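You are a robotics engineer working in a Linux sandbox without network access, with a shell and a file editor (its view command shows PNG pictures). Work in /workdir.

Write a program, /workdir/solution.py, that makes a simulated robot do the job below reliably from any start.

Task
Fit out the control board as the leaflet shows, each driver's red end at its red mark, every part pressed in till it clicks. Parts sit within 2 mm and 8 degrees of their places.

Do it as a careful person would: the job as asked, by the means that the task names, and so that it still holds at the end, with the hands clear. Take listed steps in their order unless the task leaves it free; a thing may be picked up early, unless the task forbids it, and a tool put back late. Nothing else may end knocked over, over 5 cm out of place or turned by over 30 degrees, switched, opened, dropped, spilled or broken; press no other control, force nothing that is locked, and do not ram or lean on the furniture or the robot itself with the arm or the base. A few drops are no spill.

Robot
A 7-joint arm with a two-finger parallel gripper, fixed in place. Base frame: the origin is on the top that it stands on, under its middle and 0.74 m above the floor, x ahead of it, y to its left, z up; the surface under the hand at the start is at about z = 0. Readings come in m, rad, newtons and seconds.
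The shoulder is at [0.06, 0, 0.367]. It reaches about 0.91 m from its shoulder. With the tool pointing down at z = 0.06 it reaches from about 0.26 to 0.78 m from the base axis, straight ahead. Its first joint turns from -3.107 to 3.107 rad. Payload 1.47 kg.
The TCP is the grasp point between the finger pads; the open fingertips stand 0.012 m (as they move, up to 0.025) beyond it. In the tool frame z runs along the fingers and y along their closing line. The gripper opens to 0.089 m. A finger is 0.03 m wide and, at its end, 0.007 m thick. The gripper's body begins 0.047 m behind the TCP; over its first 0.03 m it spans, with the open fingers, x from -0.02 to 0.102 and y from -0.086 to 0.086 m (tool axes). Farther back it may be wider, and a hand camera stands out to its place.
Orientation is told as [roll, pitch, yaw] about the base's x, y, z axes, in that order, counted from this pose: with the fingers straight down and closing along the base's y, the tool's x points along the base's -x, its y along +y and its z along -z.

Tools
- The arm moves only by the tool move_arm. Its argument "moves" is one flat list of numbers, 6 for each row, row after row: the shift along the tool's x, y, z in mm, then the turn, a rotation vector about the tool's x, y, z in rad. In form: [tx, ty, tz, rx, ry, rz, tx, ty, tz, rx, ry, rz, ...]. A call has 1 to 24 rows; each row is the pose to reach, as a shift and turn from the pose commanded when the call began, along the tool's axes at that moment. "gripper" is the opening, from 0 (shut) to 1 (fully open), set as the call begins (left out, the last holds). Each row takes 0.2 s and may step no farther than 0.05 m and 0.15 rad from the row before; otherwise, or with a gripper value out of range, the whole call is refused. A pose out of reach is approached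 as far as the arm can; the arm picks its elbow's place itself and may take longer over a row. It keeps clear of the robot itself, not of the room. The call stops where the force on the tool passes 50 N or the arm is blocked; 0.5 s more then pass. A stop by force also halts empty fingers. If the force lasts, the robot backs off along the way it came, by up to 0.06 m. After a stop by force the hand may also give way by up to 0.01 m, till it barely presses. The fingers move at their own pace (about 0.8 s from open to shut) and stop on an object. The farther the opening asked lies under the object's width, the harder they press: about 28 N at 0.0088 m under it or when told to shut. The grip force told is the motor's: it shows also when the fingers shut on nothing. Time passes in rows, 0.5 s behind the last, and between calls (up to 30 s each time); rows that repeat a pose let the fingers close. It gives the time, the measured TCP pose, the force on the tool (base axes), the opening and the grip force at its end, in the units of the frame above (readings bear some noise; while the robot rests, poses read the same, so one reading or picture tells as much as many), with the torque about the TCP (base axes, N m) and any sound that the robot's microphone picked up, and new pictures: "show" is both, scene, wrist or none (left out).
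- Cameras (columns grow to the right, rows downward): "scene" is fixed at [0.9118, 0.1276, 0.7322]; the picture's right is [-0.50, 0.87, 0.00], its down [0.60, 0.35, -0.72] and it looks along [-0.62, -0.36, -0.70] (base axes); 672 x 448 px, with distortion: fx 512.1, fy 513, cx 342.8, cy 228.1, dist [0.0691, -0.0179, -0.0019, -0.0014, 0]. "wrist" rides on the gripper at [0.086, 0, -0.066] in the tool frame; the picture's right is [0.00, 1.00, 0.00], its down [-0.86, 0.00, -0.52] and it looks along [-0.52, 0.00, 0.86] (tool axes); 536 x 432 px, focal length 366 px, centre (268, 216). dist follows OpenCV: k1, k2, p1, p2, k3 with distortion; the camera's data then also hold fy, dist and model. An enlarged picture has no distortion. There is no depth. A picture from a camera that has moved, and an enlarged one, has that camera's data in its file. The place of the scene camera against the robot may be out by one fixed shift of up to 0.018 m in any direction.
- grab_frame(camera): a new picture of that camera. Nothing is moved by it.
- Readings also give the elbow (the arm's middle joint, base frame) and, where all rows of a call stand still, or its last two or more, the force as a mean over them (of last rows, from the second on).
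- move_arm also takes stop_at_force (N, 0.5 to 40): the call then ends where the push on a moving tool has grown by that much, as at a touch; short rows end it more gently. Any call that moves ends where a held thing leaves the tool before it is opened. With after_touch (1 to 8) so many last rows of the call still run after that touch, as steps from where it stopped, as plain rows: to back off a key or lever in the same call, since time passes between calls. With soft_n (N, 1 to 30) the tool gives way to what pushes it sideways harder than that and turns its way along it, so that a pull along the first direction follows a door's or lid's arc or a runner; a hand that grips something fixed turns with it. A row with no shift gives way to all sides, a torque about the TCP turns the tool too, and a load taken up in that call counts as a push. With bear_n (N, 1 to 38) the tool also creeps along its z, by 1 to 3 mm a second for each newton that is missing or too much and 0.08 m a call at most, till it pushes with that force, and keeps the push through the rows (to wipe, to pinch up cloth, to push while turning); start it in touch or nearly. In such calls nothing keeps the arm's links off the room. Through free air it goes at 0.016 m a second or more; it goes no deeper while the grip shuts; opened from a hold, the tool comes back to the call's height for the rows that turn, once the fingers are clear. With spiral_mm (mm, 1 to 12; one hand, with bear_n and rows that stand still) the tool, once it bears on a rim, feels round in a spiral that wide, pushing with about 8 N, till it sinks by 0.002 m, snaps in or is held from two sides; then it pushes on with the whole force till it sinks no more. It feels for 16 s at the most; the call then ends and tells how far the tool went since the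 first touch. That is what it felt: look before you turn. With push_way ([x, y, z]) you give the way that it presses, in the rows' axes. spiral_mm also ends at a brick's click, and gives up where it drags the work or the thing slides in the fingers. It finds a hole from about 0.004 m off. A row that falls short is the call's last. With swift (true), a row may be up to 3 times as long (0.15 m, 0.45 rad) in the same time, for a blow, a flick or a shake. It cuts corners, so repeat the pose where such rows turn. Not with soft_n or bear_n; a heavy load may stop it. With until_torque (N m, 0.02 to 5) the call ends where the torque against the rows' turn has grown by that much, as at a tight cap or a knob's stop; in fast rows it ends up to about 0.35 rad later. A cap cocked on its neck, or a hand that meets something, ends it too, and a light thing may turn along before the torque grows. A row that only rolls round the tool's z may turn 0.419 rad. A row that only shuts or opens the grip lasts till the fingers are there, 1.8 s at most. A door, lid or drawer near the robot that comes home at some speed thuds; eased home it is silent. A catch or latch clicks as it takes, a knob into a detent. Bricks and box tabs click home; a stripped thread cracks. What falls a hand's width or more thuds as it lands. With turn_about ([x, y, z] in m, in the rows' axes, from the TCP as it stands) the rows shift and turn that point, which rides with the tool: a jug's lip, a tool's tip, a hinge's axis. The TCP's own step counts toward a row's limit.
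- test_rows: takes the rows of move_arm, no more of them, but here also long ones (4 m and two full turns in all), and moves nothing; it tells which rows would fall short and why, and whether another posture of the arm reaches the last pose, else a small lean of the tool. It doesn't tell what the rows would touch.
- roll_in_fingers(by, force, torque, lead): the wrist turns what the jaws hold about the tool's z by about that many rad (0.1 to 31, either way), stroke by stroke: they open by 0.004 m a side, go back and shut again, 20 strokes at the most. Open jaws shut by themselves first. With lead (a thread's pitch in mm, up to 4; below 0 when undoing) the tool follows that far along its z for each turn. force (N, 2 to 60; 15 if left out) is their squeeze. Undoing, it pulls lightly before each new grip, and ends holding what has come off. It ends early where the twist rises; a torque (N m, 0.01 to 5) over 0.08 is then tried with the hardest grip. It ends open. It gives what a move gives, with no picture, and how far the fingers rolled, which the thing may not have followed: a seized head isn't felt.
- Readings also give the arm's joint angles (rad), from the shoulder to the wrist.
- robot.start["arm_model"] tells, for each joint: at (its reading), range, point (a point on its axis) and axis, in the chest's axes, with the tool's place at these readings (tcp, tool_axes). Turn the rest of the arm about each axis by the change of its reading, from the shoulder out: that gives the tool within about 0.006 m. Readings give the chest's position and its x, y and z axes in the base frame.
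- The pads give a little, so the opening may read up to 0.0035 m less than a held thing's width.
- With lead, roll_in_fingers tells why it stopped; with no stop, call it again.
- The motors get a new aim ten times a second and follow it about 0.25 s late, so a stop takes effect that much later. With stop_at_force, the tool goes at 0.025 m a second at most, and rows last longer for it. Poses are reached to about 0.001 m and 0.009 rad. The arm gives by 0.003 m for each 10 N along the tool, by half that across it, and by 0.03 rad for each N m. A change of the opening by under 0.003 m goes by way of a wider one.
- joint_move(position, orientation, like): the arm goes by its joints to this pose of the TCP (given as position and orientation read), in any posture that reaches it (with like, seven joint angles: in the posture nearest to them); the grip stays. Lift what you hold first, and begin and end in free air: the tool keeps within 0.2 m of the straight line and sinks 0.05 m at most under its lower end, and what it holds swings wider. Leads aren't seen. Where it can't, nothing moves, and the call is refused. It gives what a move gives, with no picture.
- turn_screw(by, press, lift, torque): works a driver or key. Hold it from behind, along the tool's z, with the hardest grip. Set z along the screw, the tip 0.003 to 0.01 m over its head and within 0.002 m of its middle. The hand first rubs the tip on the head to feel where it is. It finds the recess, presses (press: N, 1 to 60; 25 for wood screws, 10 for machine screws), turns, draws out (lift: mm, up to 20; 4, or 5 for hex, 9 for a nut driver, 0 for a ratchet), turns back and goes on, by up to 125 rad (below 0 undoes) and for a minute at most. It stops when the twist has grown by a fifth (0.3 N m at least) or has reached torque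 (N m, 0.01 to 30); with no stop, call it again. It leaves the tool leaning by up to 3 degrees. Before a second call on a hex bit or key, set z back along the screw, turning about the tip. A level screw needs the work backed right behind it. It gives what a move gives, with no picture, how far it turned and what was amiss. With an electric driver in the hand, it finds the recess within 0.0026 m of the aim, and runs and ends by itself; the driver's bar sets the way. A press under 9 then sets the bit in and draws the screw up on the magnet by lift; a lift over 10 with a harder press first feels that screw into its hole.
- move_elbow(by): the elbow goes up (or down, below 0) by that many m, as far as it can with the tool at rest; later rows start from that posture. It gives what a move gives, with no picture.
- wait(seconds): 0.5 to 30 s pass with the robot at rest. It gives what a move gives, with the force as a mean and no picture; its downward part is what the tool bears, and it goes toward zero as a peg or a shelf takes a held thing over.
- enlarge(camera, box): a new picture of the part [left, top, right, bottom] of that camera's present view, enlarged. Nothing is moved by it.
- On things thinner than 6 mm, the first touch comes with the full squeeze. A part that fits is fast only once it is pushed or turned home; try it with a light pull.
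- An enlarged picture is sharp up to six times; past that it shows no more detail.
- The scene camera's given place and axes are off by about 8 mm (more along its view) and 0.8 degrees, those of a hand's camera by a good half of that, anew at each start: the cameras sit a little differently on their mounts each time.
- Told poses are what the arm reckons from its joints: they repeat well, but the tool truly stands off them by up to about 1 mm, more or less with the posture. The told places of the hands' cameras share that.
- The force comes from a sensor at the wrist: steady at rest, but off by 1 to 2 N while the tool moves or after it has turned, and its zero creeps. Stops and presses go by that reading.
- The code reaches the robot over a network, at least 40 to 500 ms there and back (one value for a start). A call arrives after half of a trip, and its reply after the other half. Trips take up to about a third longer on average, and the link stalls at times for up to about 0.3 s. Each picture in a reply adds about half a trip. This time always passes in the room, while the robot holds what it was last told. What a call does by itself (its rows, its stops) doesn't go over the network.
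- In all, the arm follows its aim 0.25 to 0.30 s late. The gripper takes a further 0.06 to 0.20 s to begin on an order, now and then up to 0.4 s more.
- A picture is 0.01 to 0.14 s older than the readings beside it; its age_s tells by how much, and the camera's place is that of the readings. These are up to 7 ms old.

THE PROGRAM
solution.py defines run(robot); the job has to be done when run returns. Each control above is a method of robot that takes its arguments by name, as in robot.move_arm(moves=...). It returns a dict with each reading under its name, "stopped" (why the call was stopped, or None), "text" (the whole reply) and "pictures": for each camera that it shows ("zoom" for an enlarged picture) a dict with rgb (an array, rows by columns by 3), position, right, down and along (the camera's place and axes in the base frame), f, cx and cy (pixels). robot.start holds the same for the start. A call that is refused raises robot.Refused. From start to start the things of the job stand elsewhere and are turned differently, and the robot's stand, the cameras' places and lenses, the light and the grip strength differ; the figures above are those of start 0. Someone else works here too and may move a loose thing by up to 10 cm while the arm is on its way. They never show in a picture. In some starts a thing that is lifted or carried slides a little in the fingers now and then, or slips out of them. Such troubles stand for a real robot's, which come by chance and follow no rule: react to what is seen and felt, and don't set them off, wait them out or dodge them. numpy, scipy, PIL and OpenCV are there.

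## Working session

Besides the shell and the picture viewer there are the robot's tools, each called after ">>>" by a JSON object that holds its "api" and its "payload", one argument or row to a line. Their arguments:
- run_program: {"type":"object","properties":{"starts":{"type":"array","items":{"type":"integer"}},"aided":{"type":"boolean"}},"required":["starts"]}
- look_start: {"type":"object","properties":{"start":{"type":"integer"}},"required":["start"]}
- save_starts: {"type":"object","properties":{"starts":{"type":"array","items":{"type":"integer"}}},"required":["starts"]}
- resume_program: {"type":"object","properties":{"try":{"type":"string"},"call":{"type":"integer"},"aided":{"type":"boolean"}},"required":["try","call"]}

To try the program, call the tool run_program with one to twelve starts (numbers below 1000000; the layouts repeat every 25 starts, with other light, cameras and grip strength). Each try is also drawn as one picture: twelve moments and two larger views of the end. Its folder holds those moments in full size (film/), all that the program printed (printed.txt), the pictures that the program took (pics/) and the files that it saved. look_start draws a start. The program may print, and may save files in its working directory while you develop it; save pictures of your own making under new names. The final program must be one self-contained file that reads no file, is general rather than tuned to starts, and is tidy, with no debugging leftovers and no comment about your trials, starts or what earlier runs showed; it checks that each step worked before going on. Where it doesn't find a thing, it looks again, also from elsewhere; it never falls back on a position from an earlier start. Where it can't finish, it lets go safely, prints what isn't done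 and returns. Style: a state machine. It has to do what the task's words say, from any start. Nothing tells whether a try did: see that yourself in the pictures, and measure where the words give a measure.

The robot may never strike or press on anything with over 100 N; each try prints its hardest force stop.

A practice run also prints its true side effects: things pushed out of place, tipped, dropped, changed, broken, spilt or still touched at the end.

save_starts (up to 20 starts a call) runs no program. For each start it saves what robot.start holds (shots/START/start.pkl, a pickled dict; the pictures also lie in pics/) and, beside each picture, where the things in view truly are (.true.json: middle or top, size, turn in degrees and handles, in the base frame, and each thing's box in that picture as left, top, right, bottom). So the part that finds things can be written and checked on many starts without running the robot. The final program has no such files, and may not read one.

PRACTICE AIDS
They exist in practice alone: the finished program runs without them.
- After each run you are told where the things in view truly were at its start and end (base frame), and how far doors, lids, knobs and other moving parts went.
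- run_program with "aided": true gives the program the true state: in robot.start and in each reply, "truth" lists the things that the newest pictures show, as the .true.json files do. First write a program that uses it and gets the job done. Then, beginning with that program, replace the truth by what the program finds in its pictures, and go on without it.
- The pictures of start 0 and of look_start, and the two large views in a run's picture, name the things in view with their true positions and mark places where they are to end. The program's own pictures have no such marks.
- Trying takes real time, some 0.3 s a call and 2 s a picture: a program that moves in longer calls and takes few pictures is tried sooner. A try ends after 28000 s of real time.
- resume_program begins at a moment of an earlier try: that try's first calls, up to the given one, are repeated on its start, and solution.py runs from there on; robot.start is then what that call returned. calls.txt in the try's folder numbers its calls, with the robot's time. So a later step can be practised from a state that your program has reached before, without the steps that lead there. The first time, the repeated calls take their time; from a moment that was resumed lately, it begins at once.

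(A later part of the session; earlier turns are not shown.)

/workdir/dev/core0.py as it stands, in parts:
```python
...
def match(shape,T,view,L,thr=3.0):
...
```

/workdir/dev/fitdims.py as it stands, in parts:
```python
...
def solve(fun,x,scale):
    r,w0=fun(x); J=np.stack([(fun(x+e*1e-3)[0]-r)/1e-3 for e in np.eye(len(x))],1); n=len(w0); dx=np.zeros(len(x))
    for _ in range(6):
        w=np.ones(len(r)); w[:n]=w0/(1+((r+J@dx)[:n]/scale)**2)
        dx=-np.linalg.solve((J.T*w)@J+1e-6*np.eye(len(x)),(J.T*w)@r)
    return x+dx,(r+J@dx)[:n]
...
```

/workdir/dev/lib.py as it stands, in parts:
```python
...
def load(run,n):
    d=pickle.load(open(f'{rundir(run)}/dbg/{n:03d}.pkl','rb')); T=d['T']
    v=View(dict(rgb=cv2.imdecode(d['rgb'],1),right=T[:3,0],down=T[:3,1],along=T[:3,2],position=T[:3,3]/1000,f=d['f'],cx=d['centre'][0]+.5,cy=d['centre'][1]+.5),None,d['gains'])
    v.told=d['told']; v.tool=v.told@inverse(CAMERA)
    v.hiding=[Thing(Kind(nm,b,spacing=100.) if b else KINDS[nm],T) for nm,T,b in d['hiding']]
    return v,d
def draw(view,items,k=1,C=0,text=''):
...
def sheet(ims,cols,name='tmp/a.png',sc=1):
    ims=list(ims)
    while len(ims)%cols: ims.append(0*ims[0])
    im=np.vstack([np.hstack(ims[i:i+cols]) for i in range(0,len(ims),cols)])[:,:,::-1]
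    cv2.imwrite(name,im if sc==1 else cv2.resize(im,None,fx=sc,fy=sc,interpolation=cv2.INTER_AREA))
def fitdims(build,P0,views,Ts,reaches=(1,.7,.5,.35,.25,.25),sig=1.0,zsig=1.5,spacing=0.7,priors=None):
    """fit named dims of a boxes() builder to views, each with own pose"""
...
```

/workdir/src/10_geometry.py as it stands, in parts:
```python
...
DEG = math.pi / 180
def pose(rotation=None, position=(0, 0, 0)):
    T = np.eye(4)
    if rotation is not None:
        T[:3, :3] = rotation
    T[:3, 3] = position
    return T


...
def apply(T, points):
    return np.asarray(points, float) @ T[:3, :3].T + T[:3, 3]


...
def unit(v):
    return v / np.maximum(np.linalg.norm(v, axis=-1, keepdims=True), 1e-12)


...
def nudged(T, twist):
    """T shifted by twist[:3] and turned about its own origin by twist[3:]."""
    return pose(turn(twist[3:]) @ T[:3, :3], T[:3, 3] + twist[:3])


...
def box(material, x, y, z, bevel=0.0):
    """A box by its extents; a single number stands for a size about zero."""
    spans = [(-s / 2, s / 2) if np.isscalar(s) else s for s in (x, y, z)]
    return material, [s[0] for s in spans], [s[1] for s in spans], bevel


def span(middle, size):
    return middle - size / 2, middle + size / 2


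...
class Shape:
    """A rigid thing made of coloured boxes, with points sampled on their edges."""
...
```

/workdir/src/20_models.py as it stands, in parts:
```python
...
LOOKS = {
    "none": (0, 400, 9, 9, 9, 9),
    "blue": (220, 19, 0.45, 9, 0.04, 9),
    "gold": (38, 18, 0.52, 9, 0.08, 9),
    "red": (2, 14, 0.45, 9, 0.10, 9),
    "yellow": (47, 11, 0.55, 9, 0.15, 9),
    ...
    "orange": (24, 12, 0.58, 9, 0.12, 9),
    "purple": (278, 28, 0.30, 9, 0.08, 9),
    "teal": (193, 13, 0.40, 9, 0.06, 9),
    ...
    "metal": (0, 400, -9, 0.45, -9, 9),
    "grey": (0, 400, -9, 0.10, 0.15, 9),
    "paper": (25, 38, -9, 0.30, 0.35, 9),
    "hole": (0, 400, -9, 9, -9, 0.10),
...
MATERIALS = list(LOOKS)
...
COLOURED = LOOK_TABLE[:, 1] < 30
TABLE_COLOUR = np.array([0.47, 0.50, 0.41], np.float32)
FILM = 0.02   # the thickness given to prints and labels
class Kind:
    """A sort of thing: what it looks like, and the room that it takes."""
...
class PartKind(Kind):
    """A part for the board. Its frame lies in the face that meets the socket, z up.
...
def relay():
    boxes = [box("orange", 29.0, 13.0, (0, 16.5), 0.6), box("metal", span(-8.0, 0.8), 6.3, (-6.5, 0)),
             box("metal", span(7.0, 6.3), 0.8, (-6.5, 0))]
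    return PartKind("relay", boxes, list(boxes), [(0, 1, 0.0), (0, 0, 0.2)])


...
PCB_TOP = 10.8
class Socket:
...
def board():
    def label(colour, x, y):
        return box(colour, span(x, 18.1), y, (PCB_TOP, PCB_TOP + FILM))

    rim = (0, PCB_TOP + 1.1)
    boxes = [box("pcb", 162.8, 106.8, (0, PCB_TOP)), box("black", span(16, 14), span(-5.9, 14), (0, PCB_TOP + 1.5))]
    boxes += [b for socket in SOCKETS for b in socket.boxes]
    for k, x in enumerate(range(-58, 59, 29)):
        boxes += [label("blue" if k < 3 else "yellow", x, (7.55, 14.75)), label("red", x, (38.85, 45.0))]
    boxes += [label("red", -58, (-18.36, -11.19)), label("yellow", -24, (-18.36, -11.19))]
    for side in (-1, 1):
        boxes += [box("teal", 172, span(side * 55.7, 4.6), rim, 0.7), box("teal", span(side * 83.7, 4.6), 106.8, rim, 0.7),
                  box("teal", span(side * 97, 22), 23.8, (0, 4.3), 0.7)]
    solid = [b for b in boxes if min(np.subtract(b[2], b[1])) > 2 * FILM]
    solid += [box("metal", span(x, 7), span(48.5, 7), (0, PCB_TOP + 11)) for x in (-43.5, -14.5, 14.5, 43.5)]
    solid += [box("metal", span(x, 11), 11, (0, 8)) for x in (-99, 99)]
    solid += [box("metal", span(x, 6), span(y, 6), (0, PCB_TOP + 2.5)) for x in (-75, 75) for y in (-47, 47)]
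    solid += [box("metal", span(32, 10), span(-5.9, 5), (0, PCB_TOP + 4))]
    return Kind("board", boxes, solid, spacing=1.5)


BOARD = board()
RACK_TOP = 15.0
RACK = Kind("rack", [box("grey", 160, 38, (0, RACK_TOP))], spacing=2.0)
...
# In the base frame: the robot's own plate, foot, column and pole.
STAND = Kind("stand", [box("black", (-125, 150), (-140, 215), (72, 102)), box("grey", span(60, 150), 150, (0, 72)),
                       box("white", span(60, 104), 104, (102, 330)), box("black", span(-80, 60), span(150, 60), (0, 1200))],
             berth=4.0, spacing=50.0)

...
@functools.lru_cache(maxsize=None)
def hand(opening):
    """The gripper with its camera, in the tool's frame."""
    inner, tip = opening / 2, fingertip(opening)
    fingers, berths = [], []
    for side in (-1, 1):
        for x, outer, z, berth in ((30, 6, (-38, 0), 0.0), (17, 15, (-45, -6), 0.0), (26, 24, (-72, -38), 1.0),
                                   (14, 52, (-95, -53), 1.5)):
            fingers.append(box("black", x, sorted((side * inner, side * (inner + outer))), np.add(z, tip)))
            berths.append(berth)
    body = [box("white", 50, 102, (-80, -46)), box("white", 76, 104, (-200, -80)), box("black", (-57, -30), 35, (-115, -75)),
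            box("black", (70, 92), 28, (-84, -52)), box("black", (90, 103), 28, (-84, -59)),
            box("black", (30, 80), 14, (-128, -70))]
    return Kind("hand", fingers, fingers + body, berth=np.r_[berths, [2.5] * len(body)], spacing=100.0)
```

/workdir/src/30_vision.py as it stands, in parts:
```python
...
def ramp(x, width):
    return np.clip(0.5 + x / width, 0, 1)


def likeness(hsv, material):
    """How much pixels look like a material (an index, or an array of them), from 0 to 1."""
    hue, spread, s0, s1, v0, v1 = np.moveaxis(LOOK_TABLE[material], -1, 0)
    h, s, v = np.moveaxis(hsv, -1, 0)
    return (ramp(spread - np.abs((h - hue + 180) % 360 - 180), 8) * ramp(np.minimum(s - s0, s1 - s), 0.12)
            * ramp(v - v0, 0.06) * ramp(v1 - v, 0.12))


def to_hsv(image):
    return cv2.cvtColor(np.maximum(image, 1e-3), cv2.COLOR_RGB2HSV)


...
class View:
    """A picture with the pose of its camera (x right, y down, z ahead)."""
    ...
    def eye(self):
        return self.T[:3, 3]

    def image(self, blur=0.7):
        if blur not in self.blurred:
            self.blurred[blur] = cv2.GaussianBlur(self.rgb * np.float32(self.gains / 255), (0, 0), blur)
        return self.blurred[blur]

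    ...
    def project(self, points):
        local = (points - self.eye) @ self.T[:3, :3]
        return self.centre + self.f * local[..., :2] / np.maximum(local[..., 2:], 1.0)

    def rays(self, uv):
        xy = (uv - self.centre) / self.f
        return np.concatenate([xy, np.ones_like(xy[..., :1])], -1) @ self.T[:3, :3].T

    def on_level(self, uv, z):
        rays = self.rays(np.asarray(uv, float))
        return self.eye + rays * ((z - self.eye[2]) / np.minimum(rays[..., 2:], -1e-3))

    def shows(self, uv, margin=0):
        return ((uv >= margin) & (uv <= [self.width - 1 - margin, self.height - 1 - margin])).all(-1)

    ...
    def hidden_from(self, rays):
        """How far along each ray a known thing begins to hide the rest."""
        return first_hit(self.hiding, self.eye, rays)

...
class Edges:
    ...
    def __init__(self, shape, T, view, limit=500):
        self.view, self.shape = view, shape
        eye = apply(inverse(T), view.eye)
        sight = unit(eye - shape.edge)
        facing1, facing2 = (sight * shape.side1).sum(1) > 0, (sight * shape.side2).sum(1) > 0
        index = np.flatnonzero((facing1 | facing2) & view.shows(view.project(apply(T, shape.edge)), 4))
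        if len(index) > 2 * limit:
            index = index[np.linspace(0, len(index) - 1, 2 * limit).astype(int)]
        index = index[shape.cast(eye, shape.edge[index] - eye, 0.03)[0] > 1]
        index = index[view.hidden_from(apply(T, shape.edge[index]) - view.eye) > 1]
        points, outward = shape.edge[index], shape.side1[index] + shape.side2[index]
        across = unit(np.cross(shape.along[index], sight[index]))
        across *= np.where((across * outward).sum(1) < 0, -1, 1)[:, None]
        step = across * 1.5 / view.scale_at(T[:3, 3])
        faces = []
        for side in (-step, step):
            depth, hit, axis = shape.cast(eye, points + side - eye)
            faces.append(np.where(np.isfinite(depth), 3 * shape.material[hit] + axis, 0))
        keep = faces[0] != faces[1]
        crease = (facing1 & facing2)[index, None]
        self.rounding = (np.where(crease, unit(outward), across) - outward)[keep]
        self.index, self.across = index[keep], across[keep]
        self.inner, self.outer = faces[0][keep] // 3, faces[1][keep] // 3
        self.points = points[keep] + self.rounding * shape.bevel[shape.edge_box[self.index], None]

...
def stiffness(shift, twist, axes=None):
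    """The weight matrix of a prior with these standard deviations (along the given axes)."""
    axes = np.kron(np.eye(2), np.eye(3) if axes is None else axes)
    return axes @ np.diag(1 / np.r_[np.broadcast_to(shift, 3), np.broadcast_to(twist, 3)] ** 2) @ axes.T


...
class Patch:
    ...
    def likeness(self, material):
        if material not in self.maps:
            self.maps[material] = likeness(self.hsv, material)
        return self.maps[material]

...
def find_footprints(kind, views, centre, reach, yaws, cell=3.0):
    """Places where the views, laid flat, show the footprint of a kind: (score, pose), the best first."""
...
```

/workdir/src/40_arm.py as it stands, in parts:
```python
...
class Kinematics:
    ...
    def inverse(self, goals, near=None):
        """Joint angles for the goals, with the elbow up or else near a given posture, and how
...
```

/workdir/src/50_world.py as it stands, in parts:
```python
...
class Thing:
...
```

View /workdir/tmp/a.png

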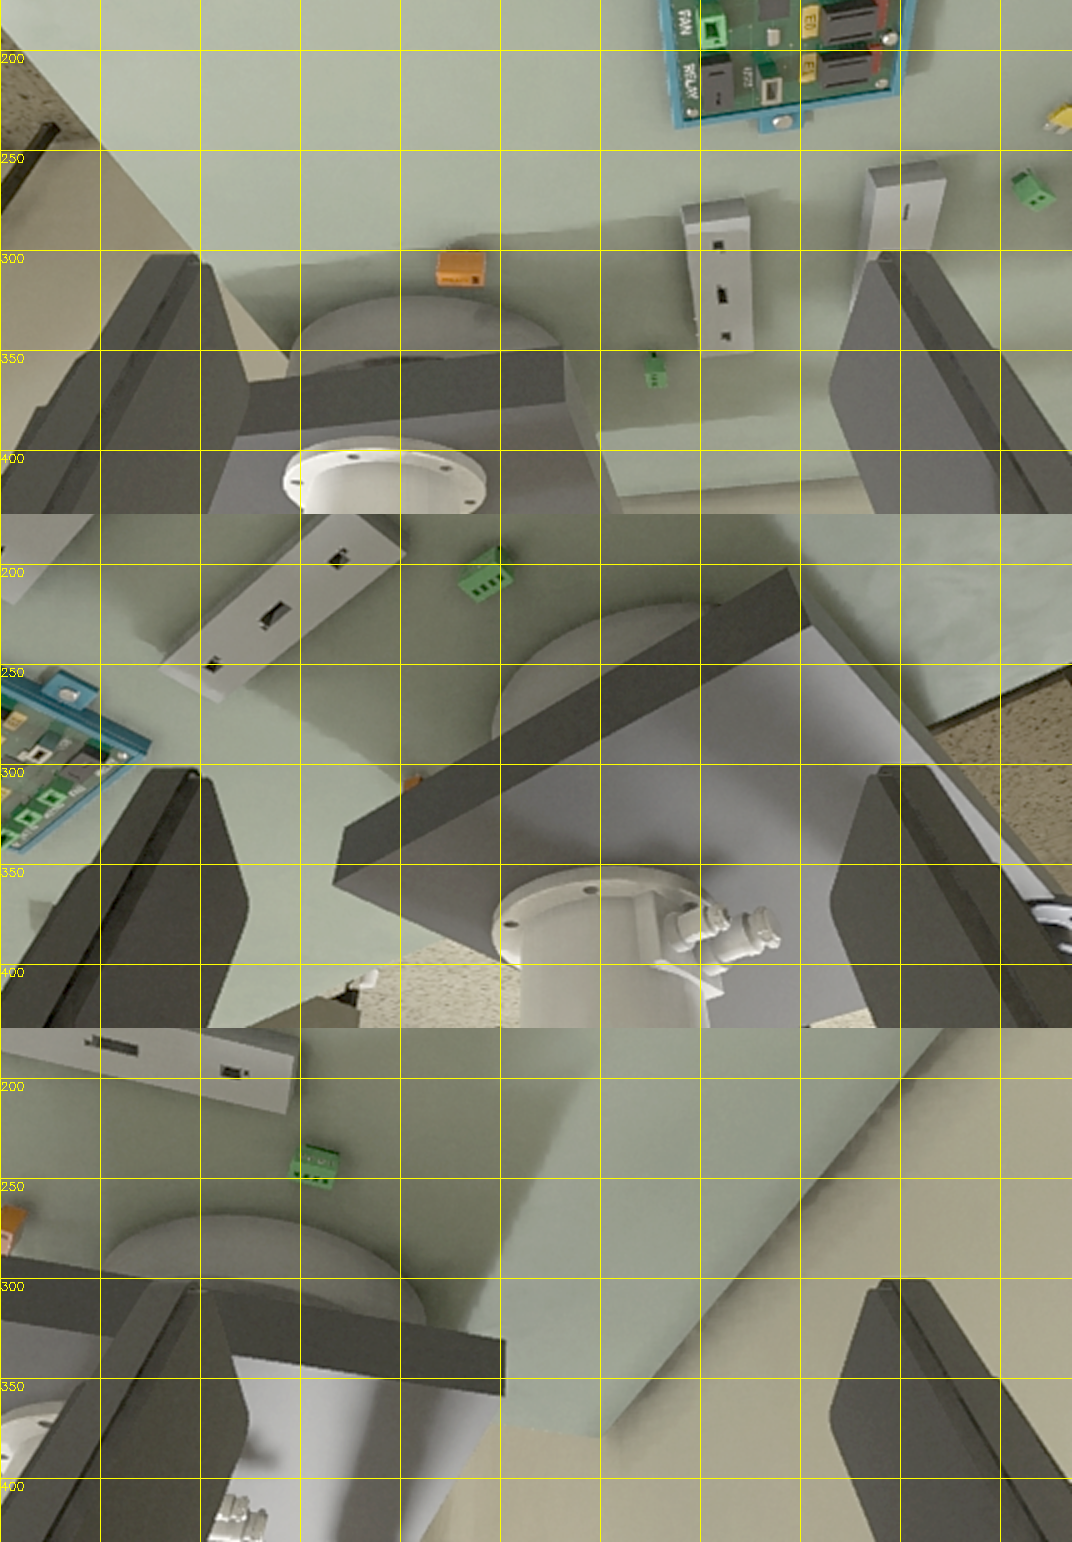

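```bash
cd /workdir && cat > tmp/t.py <<'E'
exec(open('dev/lib.py').read())
V={n:load(9,n)[0] for n in (24,26,31)}
def tri(*obs):
    A=np.zeros((3,3));b=np.zeros(3)
    for n,uv in obs:
        r=unit(V[n].rays(np.array(uv,float))); P=np.eye(3)-np.outer(r,r); A+=P;b+=P@V[n].eye
    x=np.linalg.solve(A,b); return x,[V[n].project(x)-uv for n,uv in obs]
print(tri((24,(281,348)),(26,(172.5,332))))
print(tri((24,(283,375)),(26,(166.5,360))))
print(tri((31,(252.5,331)),(26,(394,202))))
print(tri((31,(252.5,358.5)),(26,(406,231))))
for n,uv in [(24,(210,323)),(24,(150,342.5)),(24,(275,345)),(26,(246,278)),(26,(300,223)),(26,(357.5,220)),(31,(52.5,293.5)),(31,(120,268)),(31,(212.5,321))]:
    p=V[n].on_level(uv,0); print(p,np.linalg.norm(p))
E
python3 tmp/t.py; python3 - <<'E'
import re
rows=[]
s=None
for l in open('/workdir/tmp/all.txt'):
    if l.startswith('=='): s=int(l.split()[2]); continue
    m=re.match(r'\s+(.+?)\s+(-?\d\.\d+)\s+(-?\d\.\d+)\s+(-?\d\.\d+) r=.*yaw\s+(-?\d+) tilt\s+(\d+)',l)
    if m and s<25:
        x,y=float(m[2]),float(m[3])
        if x<0.23 and abs(y)<0.28: print(s,l.rstrip())
E
```

```text
(array([ 136.88, -129.15,   68.45]), [array([ 0.51, -0.44]), array([0.46, 0.52])])
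(array([ 136.69, -129.83,  100.8 ]), [array([ 0.16, -0.16]), array([0.14, 0.18])])
(array([-135.79, -128.11,   67.14]), [array([ 0.29, -0.3 ]), array([-0.05,  0.57])])
(array([-135.9 , -128.81,  100.14]), [array([-0.09,  0.11]), array([ 0.01, -0.19])])
[103.44 -22.88   0.  ] 105.94383425607138
[73.36 80.81  0.  ] 109.14527783608544
[  25.27 -100.55    0.  ] 103.67988967806991
[ 72.21 -83.93   0.  ] 110.71756816617899
[ -33.73 -110.34    0.  ] 115.38342651800501
[-81.62 -72.57   0.  ] 109.2169277104575
[104.39 -30.31   0.  ] 108.70452427278454
[  25.1  -107.09    0.  ] 109.99689290132052
[-104.54  -29.58    0.  ] 108.64230603782588
0    bed relay                0.151  -0.068  0.012 r=0.17 yaw  -105 tilt   0 [0.029, 0.013, 0.023]
0    module rack              0.085  -0.230  0.008 r=0.25 yaw   180 tilt   0 [0.16, 0.038, 0.015]
0    wide terminal plug      -0.013  -0.175  0.010 r=0.18 yaw    -4 tilt   0 [0.023, 0.015, 0.02]
1    extruder driver          0.161   0.275  0.012 r=0.32 yaw   -88 tilt   0 [0.015, 0.02, 0.023]
1    module rack              0.110   0.216  0.008 r=0.24 yaw   -45 tilt   0 [0.16, 0.038, 0.015]
2    extruder driver          0.215  -0.222  0.012 r=0.31 yaw   120 tilt   0 [0.015, 0.02, 0.023]
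2    module rack              0.216  -0.032  0.008 r=0.22 yaw   -45 tilt   0 [0.16, 0.038, 0.015]
4    narrow terminal plug     0.135  -0.182  0.010 r=0.23 yaw  -142 tilt   0 [0.013, 0.015, 0.02]
5    extruder driver          0.124  -0.196  0.012 r=0.23 yaw    95 tilt   0 [0.015, 0.02, 0.023]
5    module rack              0.180  -0.225  0.008 r=0.29 yaw   -90 tilt   0 [0.16, 0.038, 0.015]
6    blade fuse               0.175   0.096  0.002 r=0.20 yaw  -142 tilt  87 [0.019, 0.005, 0.019]
6    wide terminal plug       0.187  -0.156  0.010 r=0.24 yaw  -156 tilt   0 [0.023, 0.015, 0.02]
7    narrow terminal plug     0.227   0.198  0.010 r=0.30 yaw   133 tilt   0 [0.013, 0.015, 0.02]
8    wide terminal plug       0.204  -0.134  0.010 r=0.24 yaw    57 tilt   0 [0.023, 0.015, 0.02]
11    axis driver              0.227   0.230  0.012 r=0.32 yaw  -147 tilt   0 [0.015, 0.02, 0.023]
11    extruder driver          0.219  -0.115  0.012 r=0.25 yaw  -153 tilt   0 [0.015, 0.02, 0.023]
12    axis driver              0.223  -0.048  0.012 r=0.23 yaw   165 tilt   0 [0.015, 0.02, 0.023]
12    axis driver              0.229   0.068  0.020 r=0.24 yaw   -58 tilt   0 [0.015, 0.02, 0.023]
16    wide terminal plug       0.141  -0.140  0.010 r=0.20 yaw   -41 tilt   0 [0.023, 0.015, 0.02]
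18    module rack              0.216   0.110  0.008 r=0.24 yaw   -45 tilt   0 [0.16, 0.038, 0.015]
19    narrow terminal plug     0.149   0.185  0.010 r=0.24 yaw   -35 tilt   0 [0.013, 0.015, 0.02]
19    narrow terminal plug     0.171   0.224  0.010 r=0.28 yaw    -9 tilt   0 [0.013, 0.015, 0.02]
23    axis driver              0.181  -0.146  0.012 r=0.23 yaw    70 tilt   0 [0.015, 0.02, 0.023]
23    module rack              0.130  -0.175  0.008 r=0.22 yaw   -90 tilt   0 [0.16, 0.038, 0.015]
24    narrow terminal plug     0.210   0.106  0.010 r=0.24 yaw    50 tilt   0 [0.013, 0.015, 0.02]
```

```bash
cd /workdir && cat dev/fitboard.py | head -70; python3 - <<'E'
import pickle,numpy as np
S=pickle.load(open('/workdir/runs/006_start15/shots.pkl','rb'))
print(type(S),len(S),type(S[0]), S[0].keys() if isinstance(S[0],dict) else [type(x) for x in S[0]])
B=pickle.load(open('/workdir/tmp/board_fit.pkl','rb')); print([type(b) for b in B])
E
```

```text
exec(open('/workdir/dev/core0.py').read())
S=pickle.load(open('runs/006_start15/shots.pkl','rb'))[:49]
P0=dict(zp=9,pitch=29.0,lw=18,l0=7.4,l1=14.6,dw=18,d0=14.7,d1=38.8,dz=17.5,sx=6.35,sw=2.5,sv=26.9,sl=20.3,rw=18,r1=45,
 f1u=-58,f2u=-24,fw=22,fv=-6,fl=9,fz=19,fsw=16.1,fsl=2.4,flw=18,fl0=-18.5,fl1=-11.3,
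 wu=-55,ww=27.6,n1u=-16,n2u=17,nw=17.5,pv=-36,pl=11.2,pz=20,ru=55,rW=31,rv=-35,rl=15,rz=17,uu=58,uw=16.1,uv=-10,ul=8.8,uz=22,
 cu=16,cv=-6,cw=14,cz=10.5,Fu=85.5,Fv=57.5,Ft=5,Fz=12,Fb=0.7,tu=105.5,tw=24,tz=4,
 h0=-11.2,h1=8.7,k0=9.6,k1=12.3,kv0=0.3,kv1=3.9,hw=7.6,g0=-6.2,g1=3.7,j0=4.6,j1=7.3,uhw=13.6,uhl=6.3,b1u=-8,b1w=2.3,b1l=8.2,b2u=8,b2w=2.3,b2l=8.2)
def build(p):
    p=type('o',(),p); z=p.zp; B=[box('pcb',2*(p.Fu-p.Ft)-1,2*(p.Fv-p.Ft)-1,(0,z))]
    for k in range(5):
        u=(k-2)*p.pitch
        B+=[box('blue' if k<3 else 'yellow',span(u,p.lw),(p.l0,p.l1),(z,z+.02)),box('black',span(u,p.dw),(p.d0,p.d1),(z,p.dz)),box('red',span(u,p.rw),(p.d1,p.r1),(z,z+.02))]
    for u,c in ((p.f1u,'red'),(p.f2u,'yellow')):
        B+=[box('black',span(u,p.fw),span(p.fv,p.fl),(z,p.fz)),box(c,span(u,p.flw),(p.fl0,p.fl1),(z,z+.02))]
    for u,w in ((p.wu,p.ww),(p.n1u,p.nw),(p.n2u,p.nw)): B+=[box('green',span(u,w),span(p.pv,p.pl),(z,p.pz))]
    B+=[box('black',span(p.ru,p.rW),span(p.rv,p.rl),(z,p.rz)),box('metal',span(p.uu,p.uw),span(p.uv,p.ul),(z,p.uz)),box('black',span(p.cu,p.cw),span(p.cv,p.cw),(z,p.cz))]
    D=lambda x,y,z: box('grey',x,y,(z,z+.01))
    for k in range(5): B+=[D(span((k-2)*p.pitch+s*p.sx,p.sw),span(p.sv,p.sl),p.dz) for s in (-1,1)]
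    B+=[D(span(u,p.fsw),span(p.fv,p.fsl),p.fz) for u in (p.f1u,p.f2u)]
    B+=[D((p.wu+p.h0,p.wu+p.h1),span(p.pv,p.hw),p.pz),D((p.wu+p.k0,p.wu+p.k1),(p.pv+p.kv0,p.pv+p.kv1),p.pz)]
    for u in (p.n1u,p.n2u): B+=[D((u+p.g0,u+p.g1),span(p.pv,p.hw),p.pz),D((u+p.j0,u+p.j1),(p.pv+p.kv0,p.pv+p.kv1),p.pz)]
    B+=[D(span(p.uu,p.uhw),span(p.uv,p.uhl),p.uz),D(span(p.ru+p.b1u,p.b1w),span(p.rv,p.b1l),p.rz),D(span(p.ru+p.b2u,p.b2l),span(p.rv,p.b2w),p.rz)]
    for s in (-1,1):
        B+=[box('teal',2*p.Fu,span(s*(p.Fv-p.Ft/2),p.Ft),(0,p.Fz),p.Fb),box('teal',span(s*(p.Fu-p.Ft/2),p.Ft),2*(p.Fv-p.Ft),(0,p.Fz),p.Fb),box('teal',sorted((s*p.Fu,s*p.tu)),p.tw,(0,p.tz),p.Fb)]
    return B
class Lite:
    def __init__(s,B): s.lo=np.array([b[1] for b in B],float); s.hi=np.array([b[2] for b in B],float); s.bevel=np.array([b[3] for b in B],float)
def tw(x): return np.r_[x[:3],x[3:]/100]
if __name__=='__main__':
    V=[View(s['pic']) for s in S]
    T0=flat_pose(428,-141,-45*DEG)@pose(None,(18.1,18.2,0))
    keys=list(P0); n=len(keys); p0=np.array([P0[k] for k in keys],float)
    x=np.r_[p0,np.zeros(6+6+42+1)]
    def unpack(x): return dict(zip(keys,x[:n])),nudged(T0,tw(x[n:n+6])),nudged(np.eye(4),tw(x[n+6:n+12])),x[n+12:-1].reshape(7,6),x[-1]
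    f0=[v.f for v in V]
    def setcams(E,D,df):
        for k,v in enumerate(V): v.T=v.told@E@nudged(np.eye(4),tw(D[k//7])); v.f=f0[k]*(1+df/100)
    for it,(L,wide,wp,wd) in enumerate([(9,1,30,30),(6,1,30,30),(4,1,30,10),(3,1,3,10),(10,0,3,10),(7,0,1,5),(5,0,1,5),(3,0,1,5),(2,0,1,5),(2,0,1,5)]):
        p,T,E,D,df=unpack(x); setcams(E,D,df); sh=Shape(build(p),2.0)
        M=[(v,match(sh,T,v,L)) for k,v in enumerate(V) if (k%7==0)==bool(wide)]; M=[(v,m) for v,m in M if m]
        def fun(x):
            p,T,E,D,df=unpack(x); setcams(E,D,df); li=Lite(build(p))
            r=[((v.project(apply(T,pts(li,m,sh)))-m['q'])*m['m']).sum(1)*np.where(sh.material[sh.edge_box[m['i']]]==8,0.3,1) for v,m in M]
            pr=np.r_[(x[:n]-p0)*np.where([k in('pitch','Fb','zp') for k in keys],3000,wp),x[n+2]*1,x[n+3:n+5]*3,x[n+6:n+12]*.1,(D*[1,1,1,3,3,3]).ravel()*wd,df*(30 if wide else 1)]
            return np.concatenate(r+[pr]),len(pr)
        x,r=solve(fun,x,1,scale=L/4); print(it,len(r),np.median(abs(r)).round(3),flush=True)
    p,T,E,D,df=unpack(x); setcams(E,D,df)
    print({k:round(float(v),2) for k,v in p.items()}); print('T',x[n:n+6].round(2),'E',x[n+6:n+12].round(2),'df',df); print(D.round(2))
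    pickle.dump(unpack(x),open('tmp/board_fit.pkl','wb'))
    sh=Shape(build(p),1.0)
    cv2.imwrite('tmp/a.png',np.vstack([np.hstack([draw(V[k],sh,T,1) for k in r]) for r in ((1,5,11),(13,37,48))])[:,:,::-1])
<class 'list'> 77 <class 'dict'> dict_keys(['tag', 'pic', 'box', 'state', 'reply'])
[<class 'dict'>, <class 'numpy.ndarray'>, <class 'numpy.ndarray'>, <class 'numpy.ndarray'>, <class 'numpy.float64'>]
```

```bash
cd /workdir && cat > tmp/t.py <<'E'
exec(open('dev/lib.py').read())
S=pickle.load(open('runs/006_start15/shots.pkl','rb'))
p,T,E,D,df=pickle.load(open('tmp/board_fit.pkl','rb'))
T=T@pose(None,(0,0,9-PCB_TOP))
ims=[];sel=[]
for k in range(49):
    v=View(S[k]['pic'],E)
    if k%7==0: continue
    c=apply(T,[(x,42,PCB_TOP+4) for x in range(-58,59,29)])
    n=v.shows(v.project(c),20).sum()
    if n>=1: sel.append(k); print(k,n,apply(inverse(T),v.eye),v.f)
for k in sel[::max(1,len(sel)//6)][:6]:
    v=View(S[k]['pic'],E); ims.append(draw(v,[],1,0,str(k)))
sheet(ims,3)
E
python3 tmp/t.py
```

```text
9 1 [ -18.39 -131.1   194.78] 1461.8
11 3 [ -18.39 -130.96  194.78] 1461.8
13 3 [ -18.39 -130.96  194.88] 1461.8
16 1 [-91.95 -89.53 223.32] 1461.8
18 1 [-91.96 -89.53 223.22] 1461.8
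20 1 [-92.03 -89.6  223.12] 1461.8
23 1 [-141.87  -16.75  211.67] 1461.8
25 2 [-141.8   -16.82  211.67] 1461.8
27 3 [-141.8   -16.82  211.67] 1461.8
30 2 [-21.22 -14.94 307.53] 1461.8
32 2 [-21.36 -14.94 307.43] 1461.8
34 3 [-21.36 -14.94 307.43] 1461.8
37 1 [-68.92  28.24 258.12] 1461.8
39 2 [-68.85  28.17 258.12] 1461.8
41 2 [-68.85  28.17 258.12] 1461.8
44 1 [-68.85  28.17 258.12] 1461.8
46 2 [-68.85  28.17 258.12] 1461.8
48 2 [-68.85  28.17 258.12] 1461.8
```

View /workdir/tmp/a.png

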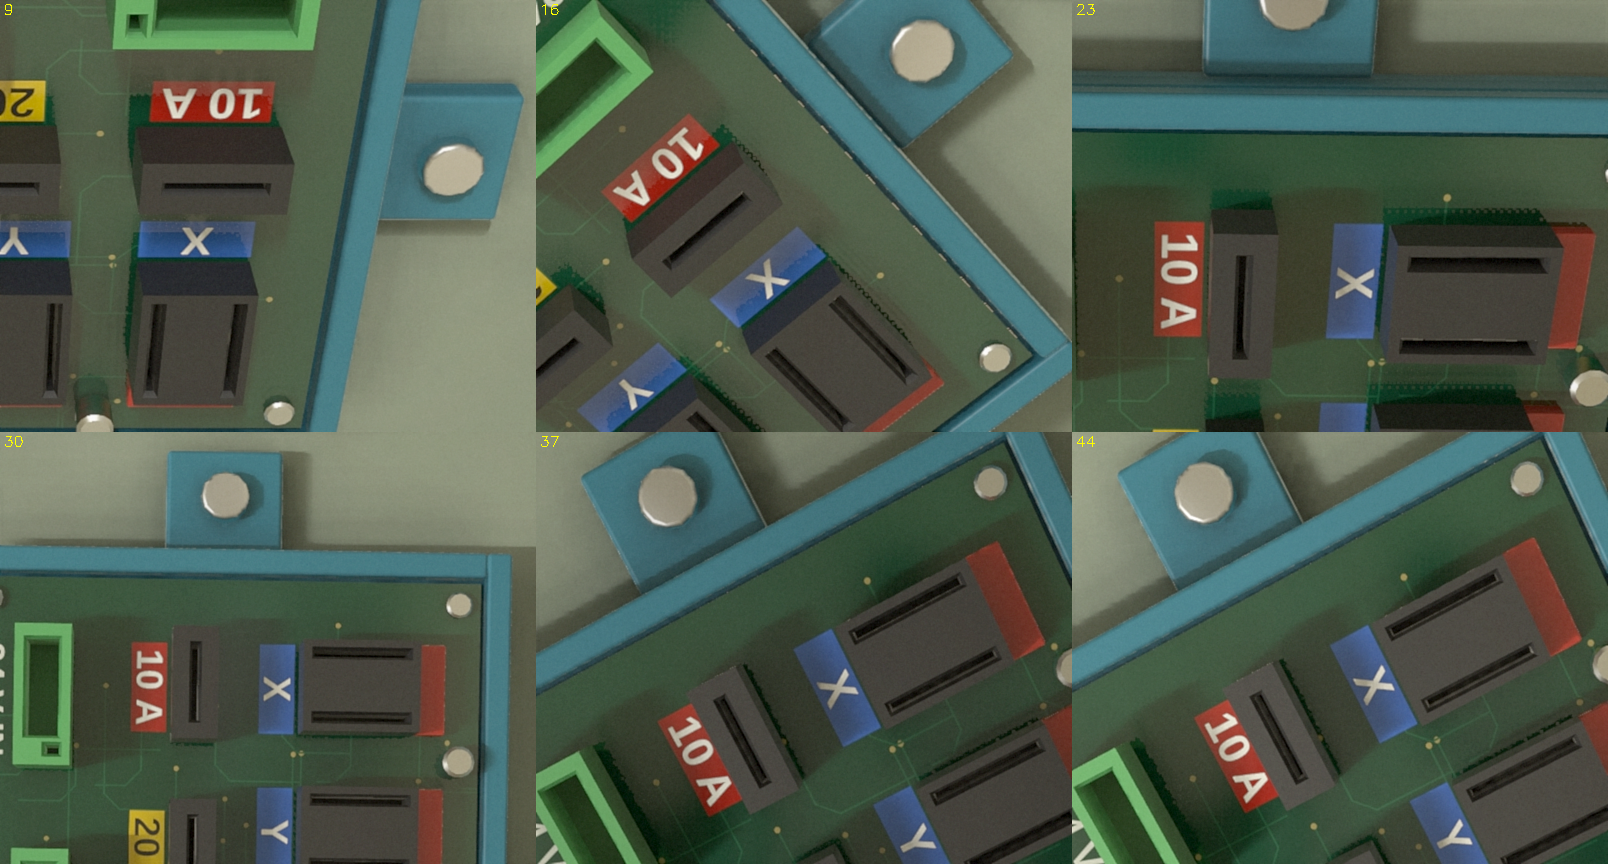

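```bash
cd /workdir && cat > tmp/t.py <<'E'
exec(open('dev/lib.py').read())
S=pickle.load(open('runs/006_start15/shots.pkl','rb'))
p,T,E,D,df=pickle.load(open('tmp/board_fit.pkl','rb'))
T=T@pose(None,(0,0,9-PCB_TOP))
ks=[k for k in range(42) if k%7]
V=[View(S[k]['pic'],E@nudged(np.eye(4),np.r_[D[k//7][:3],D[k//7][3:]/100])) for k in ks]
base=[b for b in BOARD.shape.boxes if not (b[0]=='red' and b[1][1]>30)]
def build(p): return base+[box('red',span(x,p.w),(38.85,p.v),(PCB_TOP,PCB_TOP+p.h)) for x in range(-58,59,29)]
sh,Ts=fitdims(build,dict(w=18.1,v=44,h=4.0),V,[T]*len(V),reaches=(1,.7,.5,.35,.3),spacing=1.2,priors=[stiffness(.5,.002)]*len(V))
sheet([draw(V[ks.index(k)],[(sh,Ts[ks.index(k)])],1,0,str(k)) for k in (11,20,23,27,32,39)],3)
E
python3 tmp/t.py
```

```text
{'w': (18.0, 0.04), 'v': (44.76, 0.02), 'h': (2.76, 0.05)}
```

View /workdir/tmp/a.png

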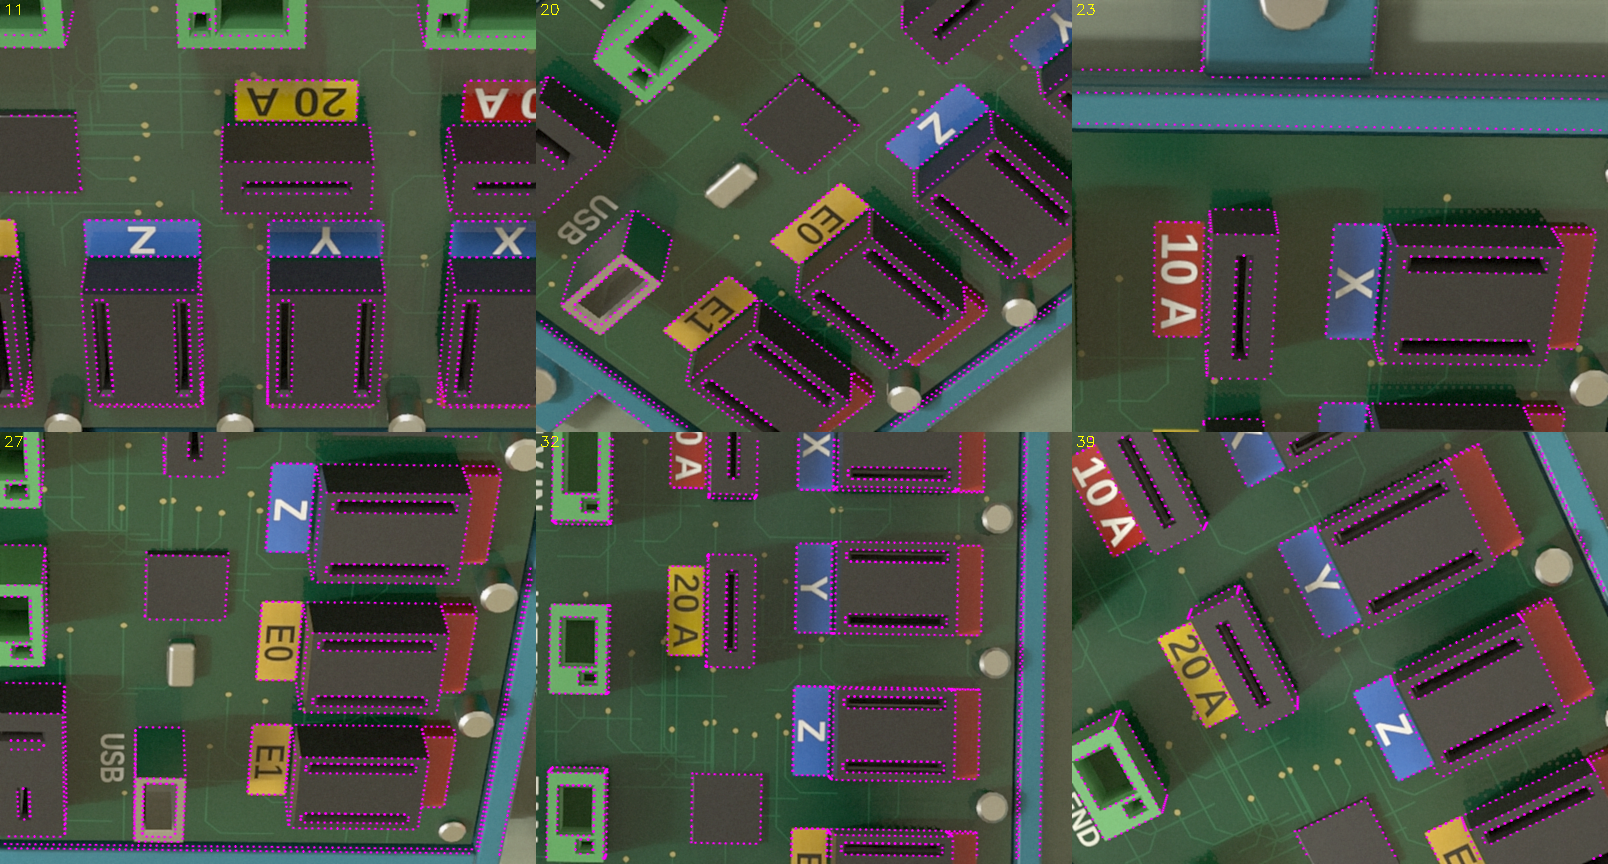

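```bash
cd /workdir && cp -r src dev/src_ctx2 && python3 - <<'E'
import re
def sub(f,a,b):
    s=open(f).read(); assert s.count(a)==1,(f,a,s.count(a)); open(f,'w').write(s.replace(a,b))
m='src/20_models.py'
sub(m,'"blue": (220, 19, 0.45, 9, 0.04, 9)','"blue": (220, 19, 0.36, 9, 0.02, 9)')
sub(m,'"purple": (278, 28, 0.30, 9, 0.08, 9)','"purple": (278, 28, 0.22, 9, 0.06, 9)')
sub(m,'"grey": (0, 400, -9, 0.10, 0.15, 9)','"grey": (0, 400, -9, 0.24, 0.12, 9)')
sub(m,'"paper": (25, 38, -9, 0.30, 0.35, 9)','"paper": (0, 400, -9, 0.35, 0.30, 9)')
sub(m,'''TABLE_COLOUR =''','''GREENEST = np.array([0.07 if m in ("white", "grey", "paper") else 9 for m in LOOKS], np.float32)   # the table has 0.14
TABLE_COLOUR =''')
sub(m,'''    boxes = [box("orange", 29.0, 13.0, (0, 16.5), 0.6), box("metal", span(-8.0, 0.8), 6.3, (-6.5, 0)),
             box("metal", span(7.0, 6.3), 0.8, (-6.5, 0))]
    return PartKind("relay", boxes, list(boxes), [(0, 1, 0.0), (0, 0, 0.2)])''','''    solid = [box("orange", 29.0, 12.9, (0, 16.7), 0.45), box("metal", span(-8.0, 0.8), 6.3, (-6.4, 0)),
             box("metal", span(7.0, 6.3), 0.8, (-6.4, 0))]
    mark = box("black", span(9.5, 4.7), 7.9, (16.7, 16.7 + FILM))
    return PartKind("relay", solid + [mark], solid, [(0, 1, 0.0), (0, 0, 0.2)])''')
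sub(m,'''label("red", x, (38.85, 45.0))]''','''
                  box("red", span(x, 18.0), (38.85, 44.75), (PCB_TOP, PCB_TOP + 2.8))]''')
sub(m,'''(7.55, 14.75)), \n''','''(7.55, 14.75)),\n''')
sub(m,'''STAND = Kind("stand", [box("black", (-125, 150), (-140, 215), (72, 102)), box("grey", span(60, 150), 150, (0, 72)),
                       box("white", span(60, 104), 104, (102, 330)), box("black", span(-80, 60), span(150, 60), (0, 1200))],
             berth=4.0, spacing=50.0)''','''STAND = Kind("stand", [box("black", 274, (-130, 210), (67, 101)), box("grey", 220, 110, (0, 67)),
                       box("grey", 184, 184, (0, 67)), box("grey", 110, 220, (0, 67)),
                       box("white", span(60, 104), 104, (101, 330)), box("white", (-50, 10), 70, (101, 170)),
                       box("black", span(-80, 60), span(150, 60), (0, 1200))], berth=3.0, spacing=50.0)''')
sub(m,'''def hand(opening):
    """The gripper with its camera, in the tool's frame."""''','''def hand(opening, sweep=0):
    """The gripper with its camera, in the tool's frame, and the room that it takes to open by sweep more."""''')
sub(m,'''side * (inner + outer)))''','''side * (inner + outer + sweep / 2)))''')
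v='src/30_vision.py'
sub(v,'''            * ramp(v - v0, 0.06) * ramp(v1 - v, 0.12))''','''            * ramp(v - v0, 0.06) * ramp(v1 - v, 0.12) * ramp(GREENEST[material] - s * np.cos((h - 120) * DEG), 0.06))''')
sub(v,'''view.hidden_from(apply(T, shape.edge[index]) - view.eye) > 1]''','''view.hidden_from(apply(T, shape.edge[index]) - view.eye) > 0.994]''')
E
cat > tmp/t.py <<'E'
exec(open('dev/lib.py').read())
ims=[]
for n in (14,19,24,26,28,31):
    v,d=load(9,n)
    v.hiding=[Thing(STAND,np.eye(4))]+v.hiding[1:]
    g=likeness(to_hsv(v.image(1.0)),MATERIALS.index('grey'))
    centre = v.on_level(v.centre, RACK_TOP); reach = 3 * round(np.linalg.norm(centre - v.eye) * 0.36)
    f=find_footprints(RACK,[v],centre,reach,np.arange(0,180,4)*DEG)
    print(n,[(round(float(s),2),T[:2,3].round()) for s,T in f[:5]])
    im=draw(v,[(RACK.shape,T) for s,T in f if s>.3]+[(Shape(STAND.shape.boxes,4),np.eye(4))])
    im[...,2]=np.maximum(im[...,2],(g*255).astype('u1')); ims.append(im)
sheet(ims,3)
E
python3 tmp/t.py
```

```text
14 [(0.88, array([ 533., -345.])), (0.86, array([ 560., -102.])), (0.38, array([ 398., -474.])), (0.24, array([ 455., -534.])), (0.24, array([ 356., -474.]))]
19 [(0.72, array([  95., -342.])), (0.57, array([  83., -231.])), (0.19, array([ 122., -180.])), (0.17, array([ 182., -483.])), (0.16, array([ 113., -486.]))]
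24 [(0.49, array([  88., -228.])), (0.35, array([ 106., -336.])), (0.14, array([133., 120.])), (0.12, array([  25., -327.])), (0.12, array([-23., -96.]))]
26 [(0.57, array([  84., -232.])), (0.53, array([  93., -340.])), (0.14, array([ 288., -145.])), (0.14, array([-108.,   -4.])), (0.13, array([  39., -400.]))]
28 [(0.72, array([  93., -338.])), (0.38, array([ 324., -470.])), (0.37, array([ 225., -470.])), (0.25, array([  84., -230.])), (0.21, array([ 132., -473.]))]
31 [(0.45, array([  94., -342.])), (0.4, array([  85., -231.])), (0.14, array([-401., -117.])), (0.12, array([-158.,   30.])), (0.11, array([-299., -432.]))]
```

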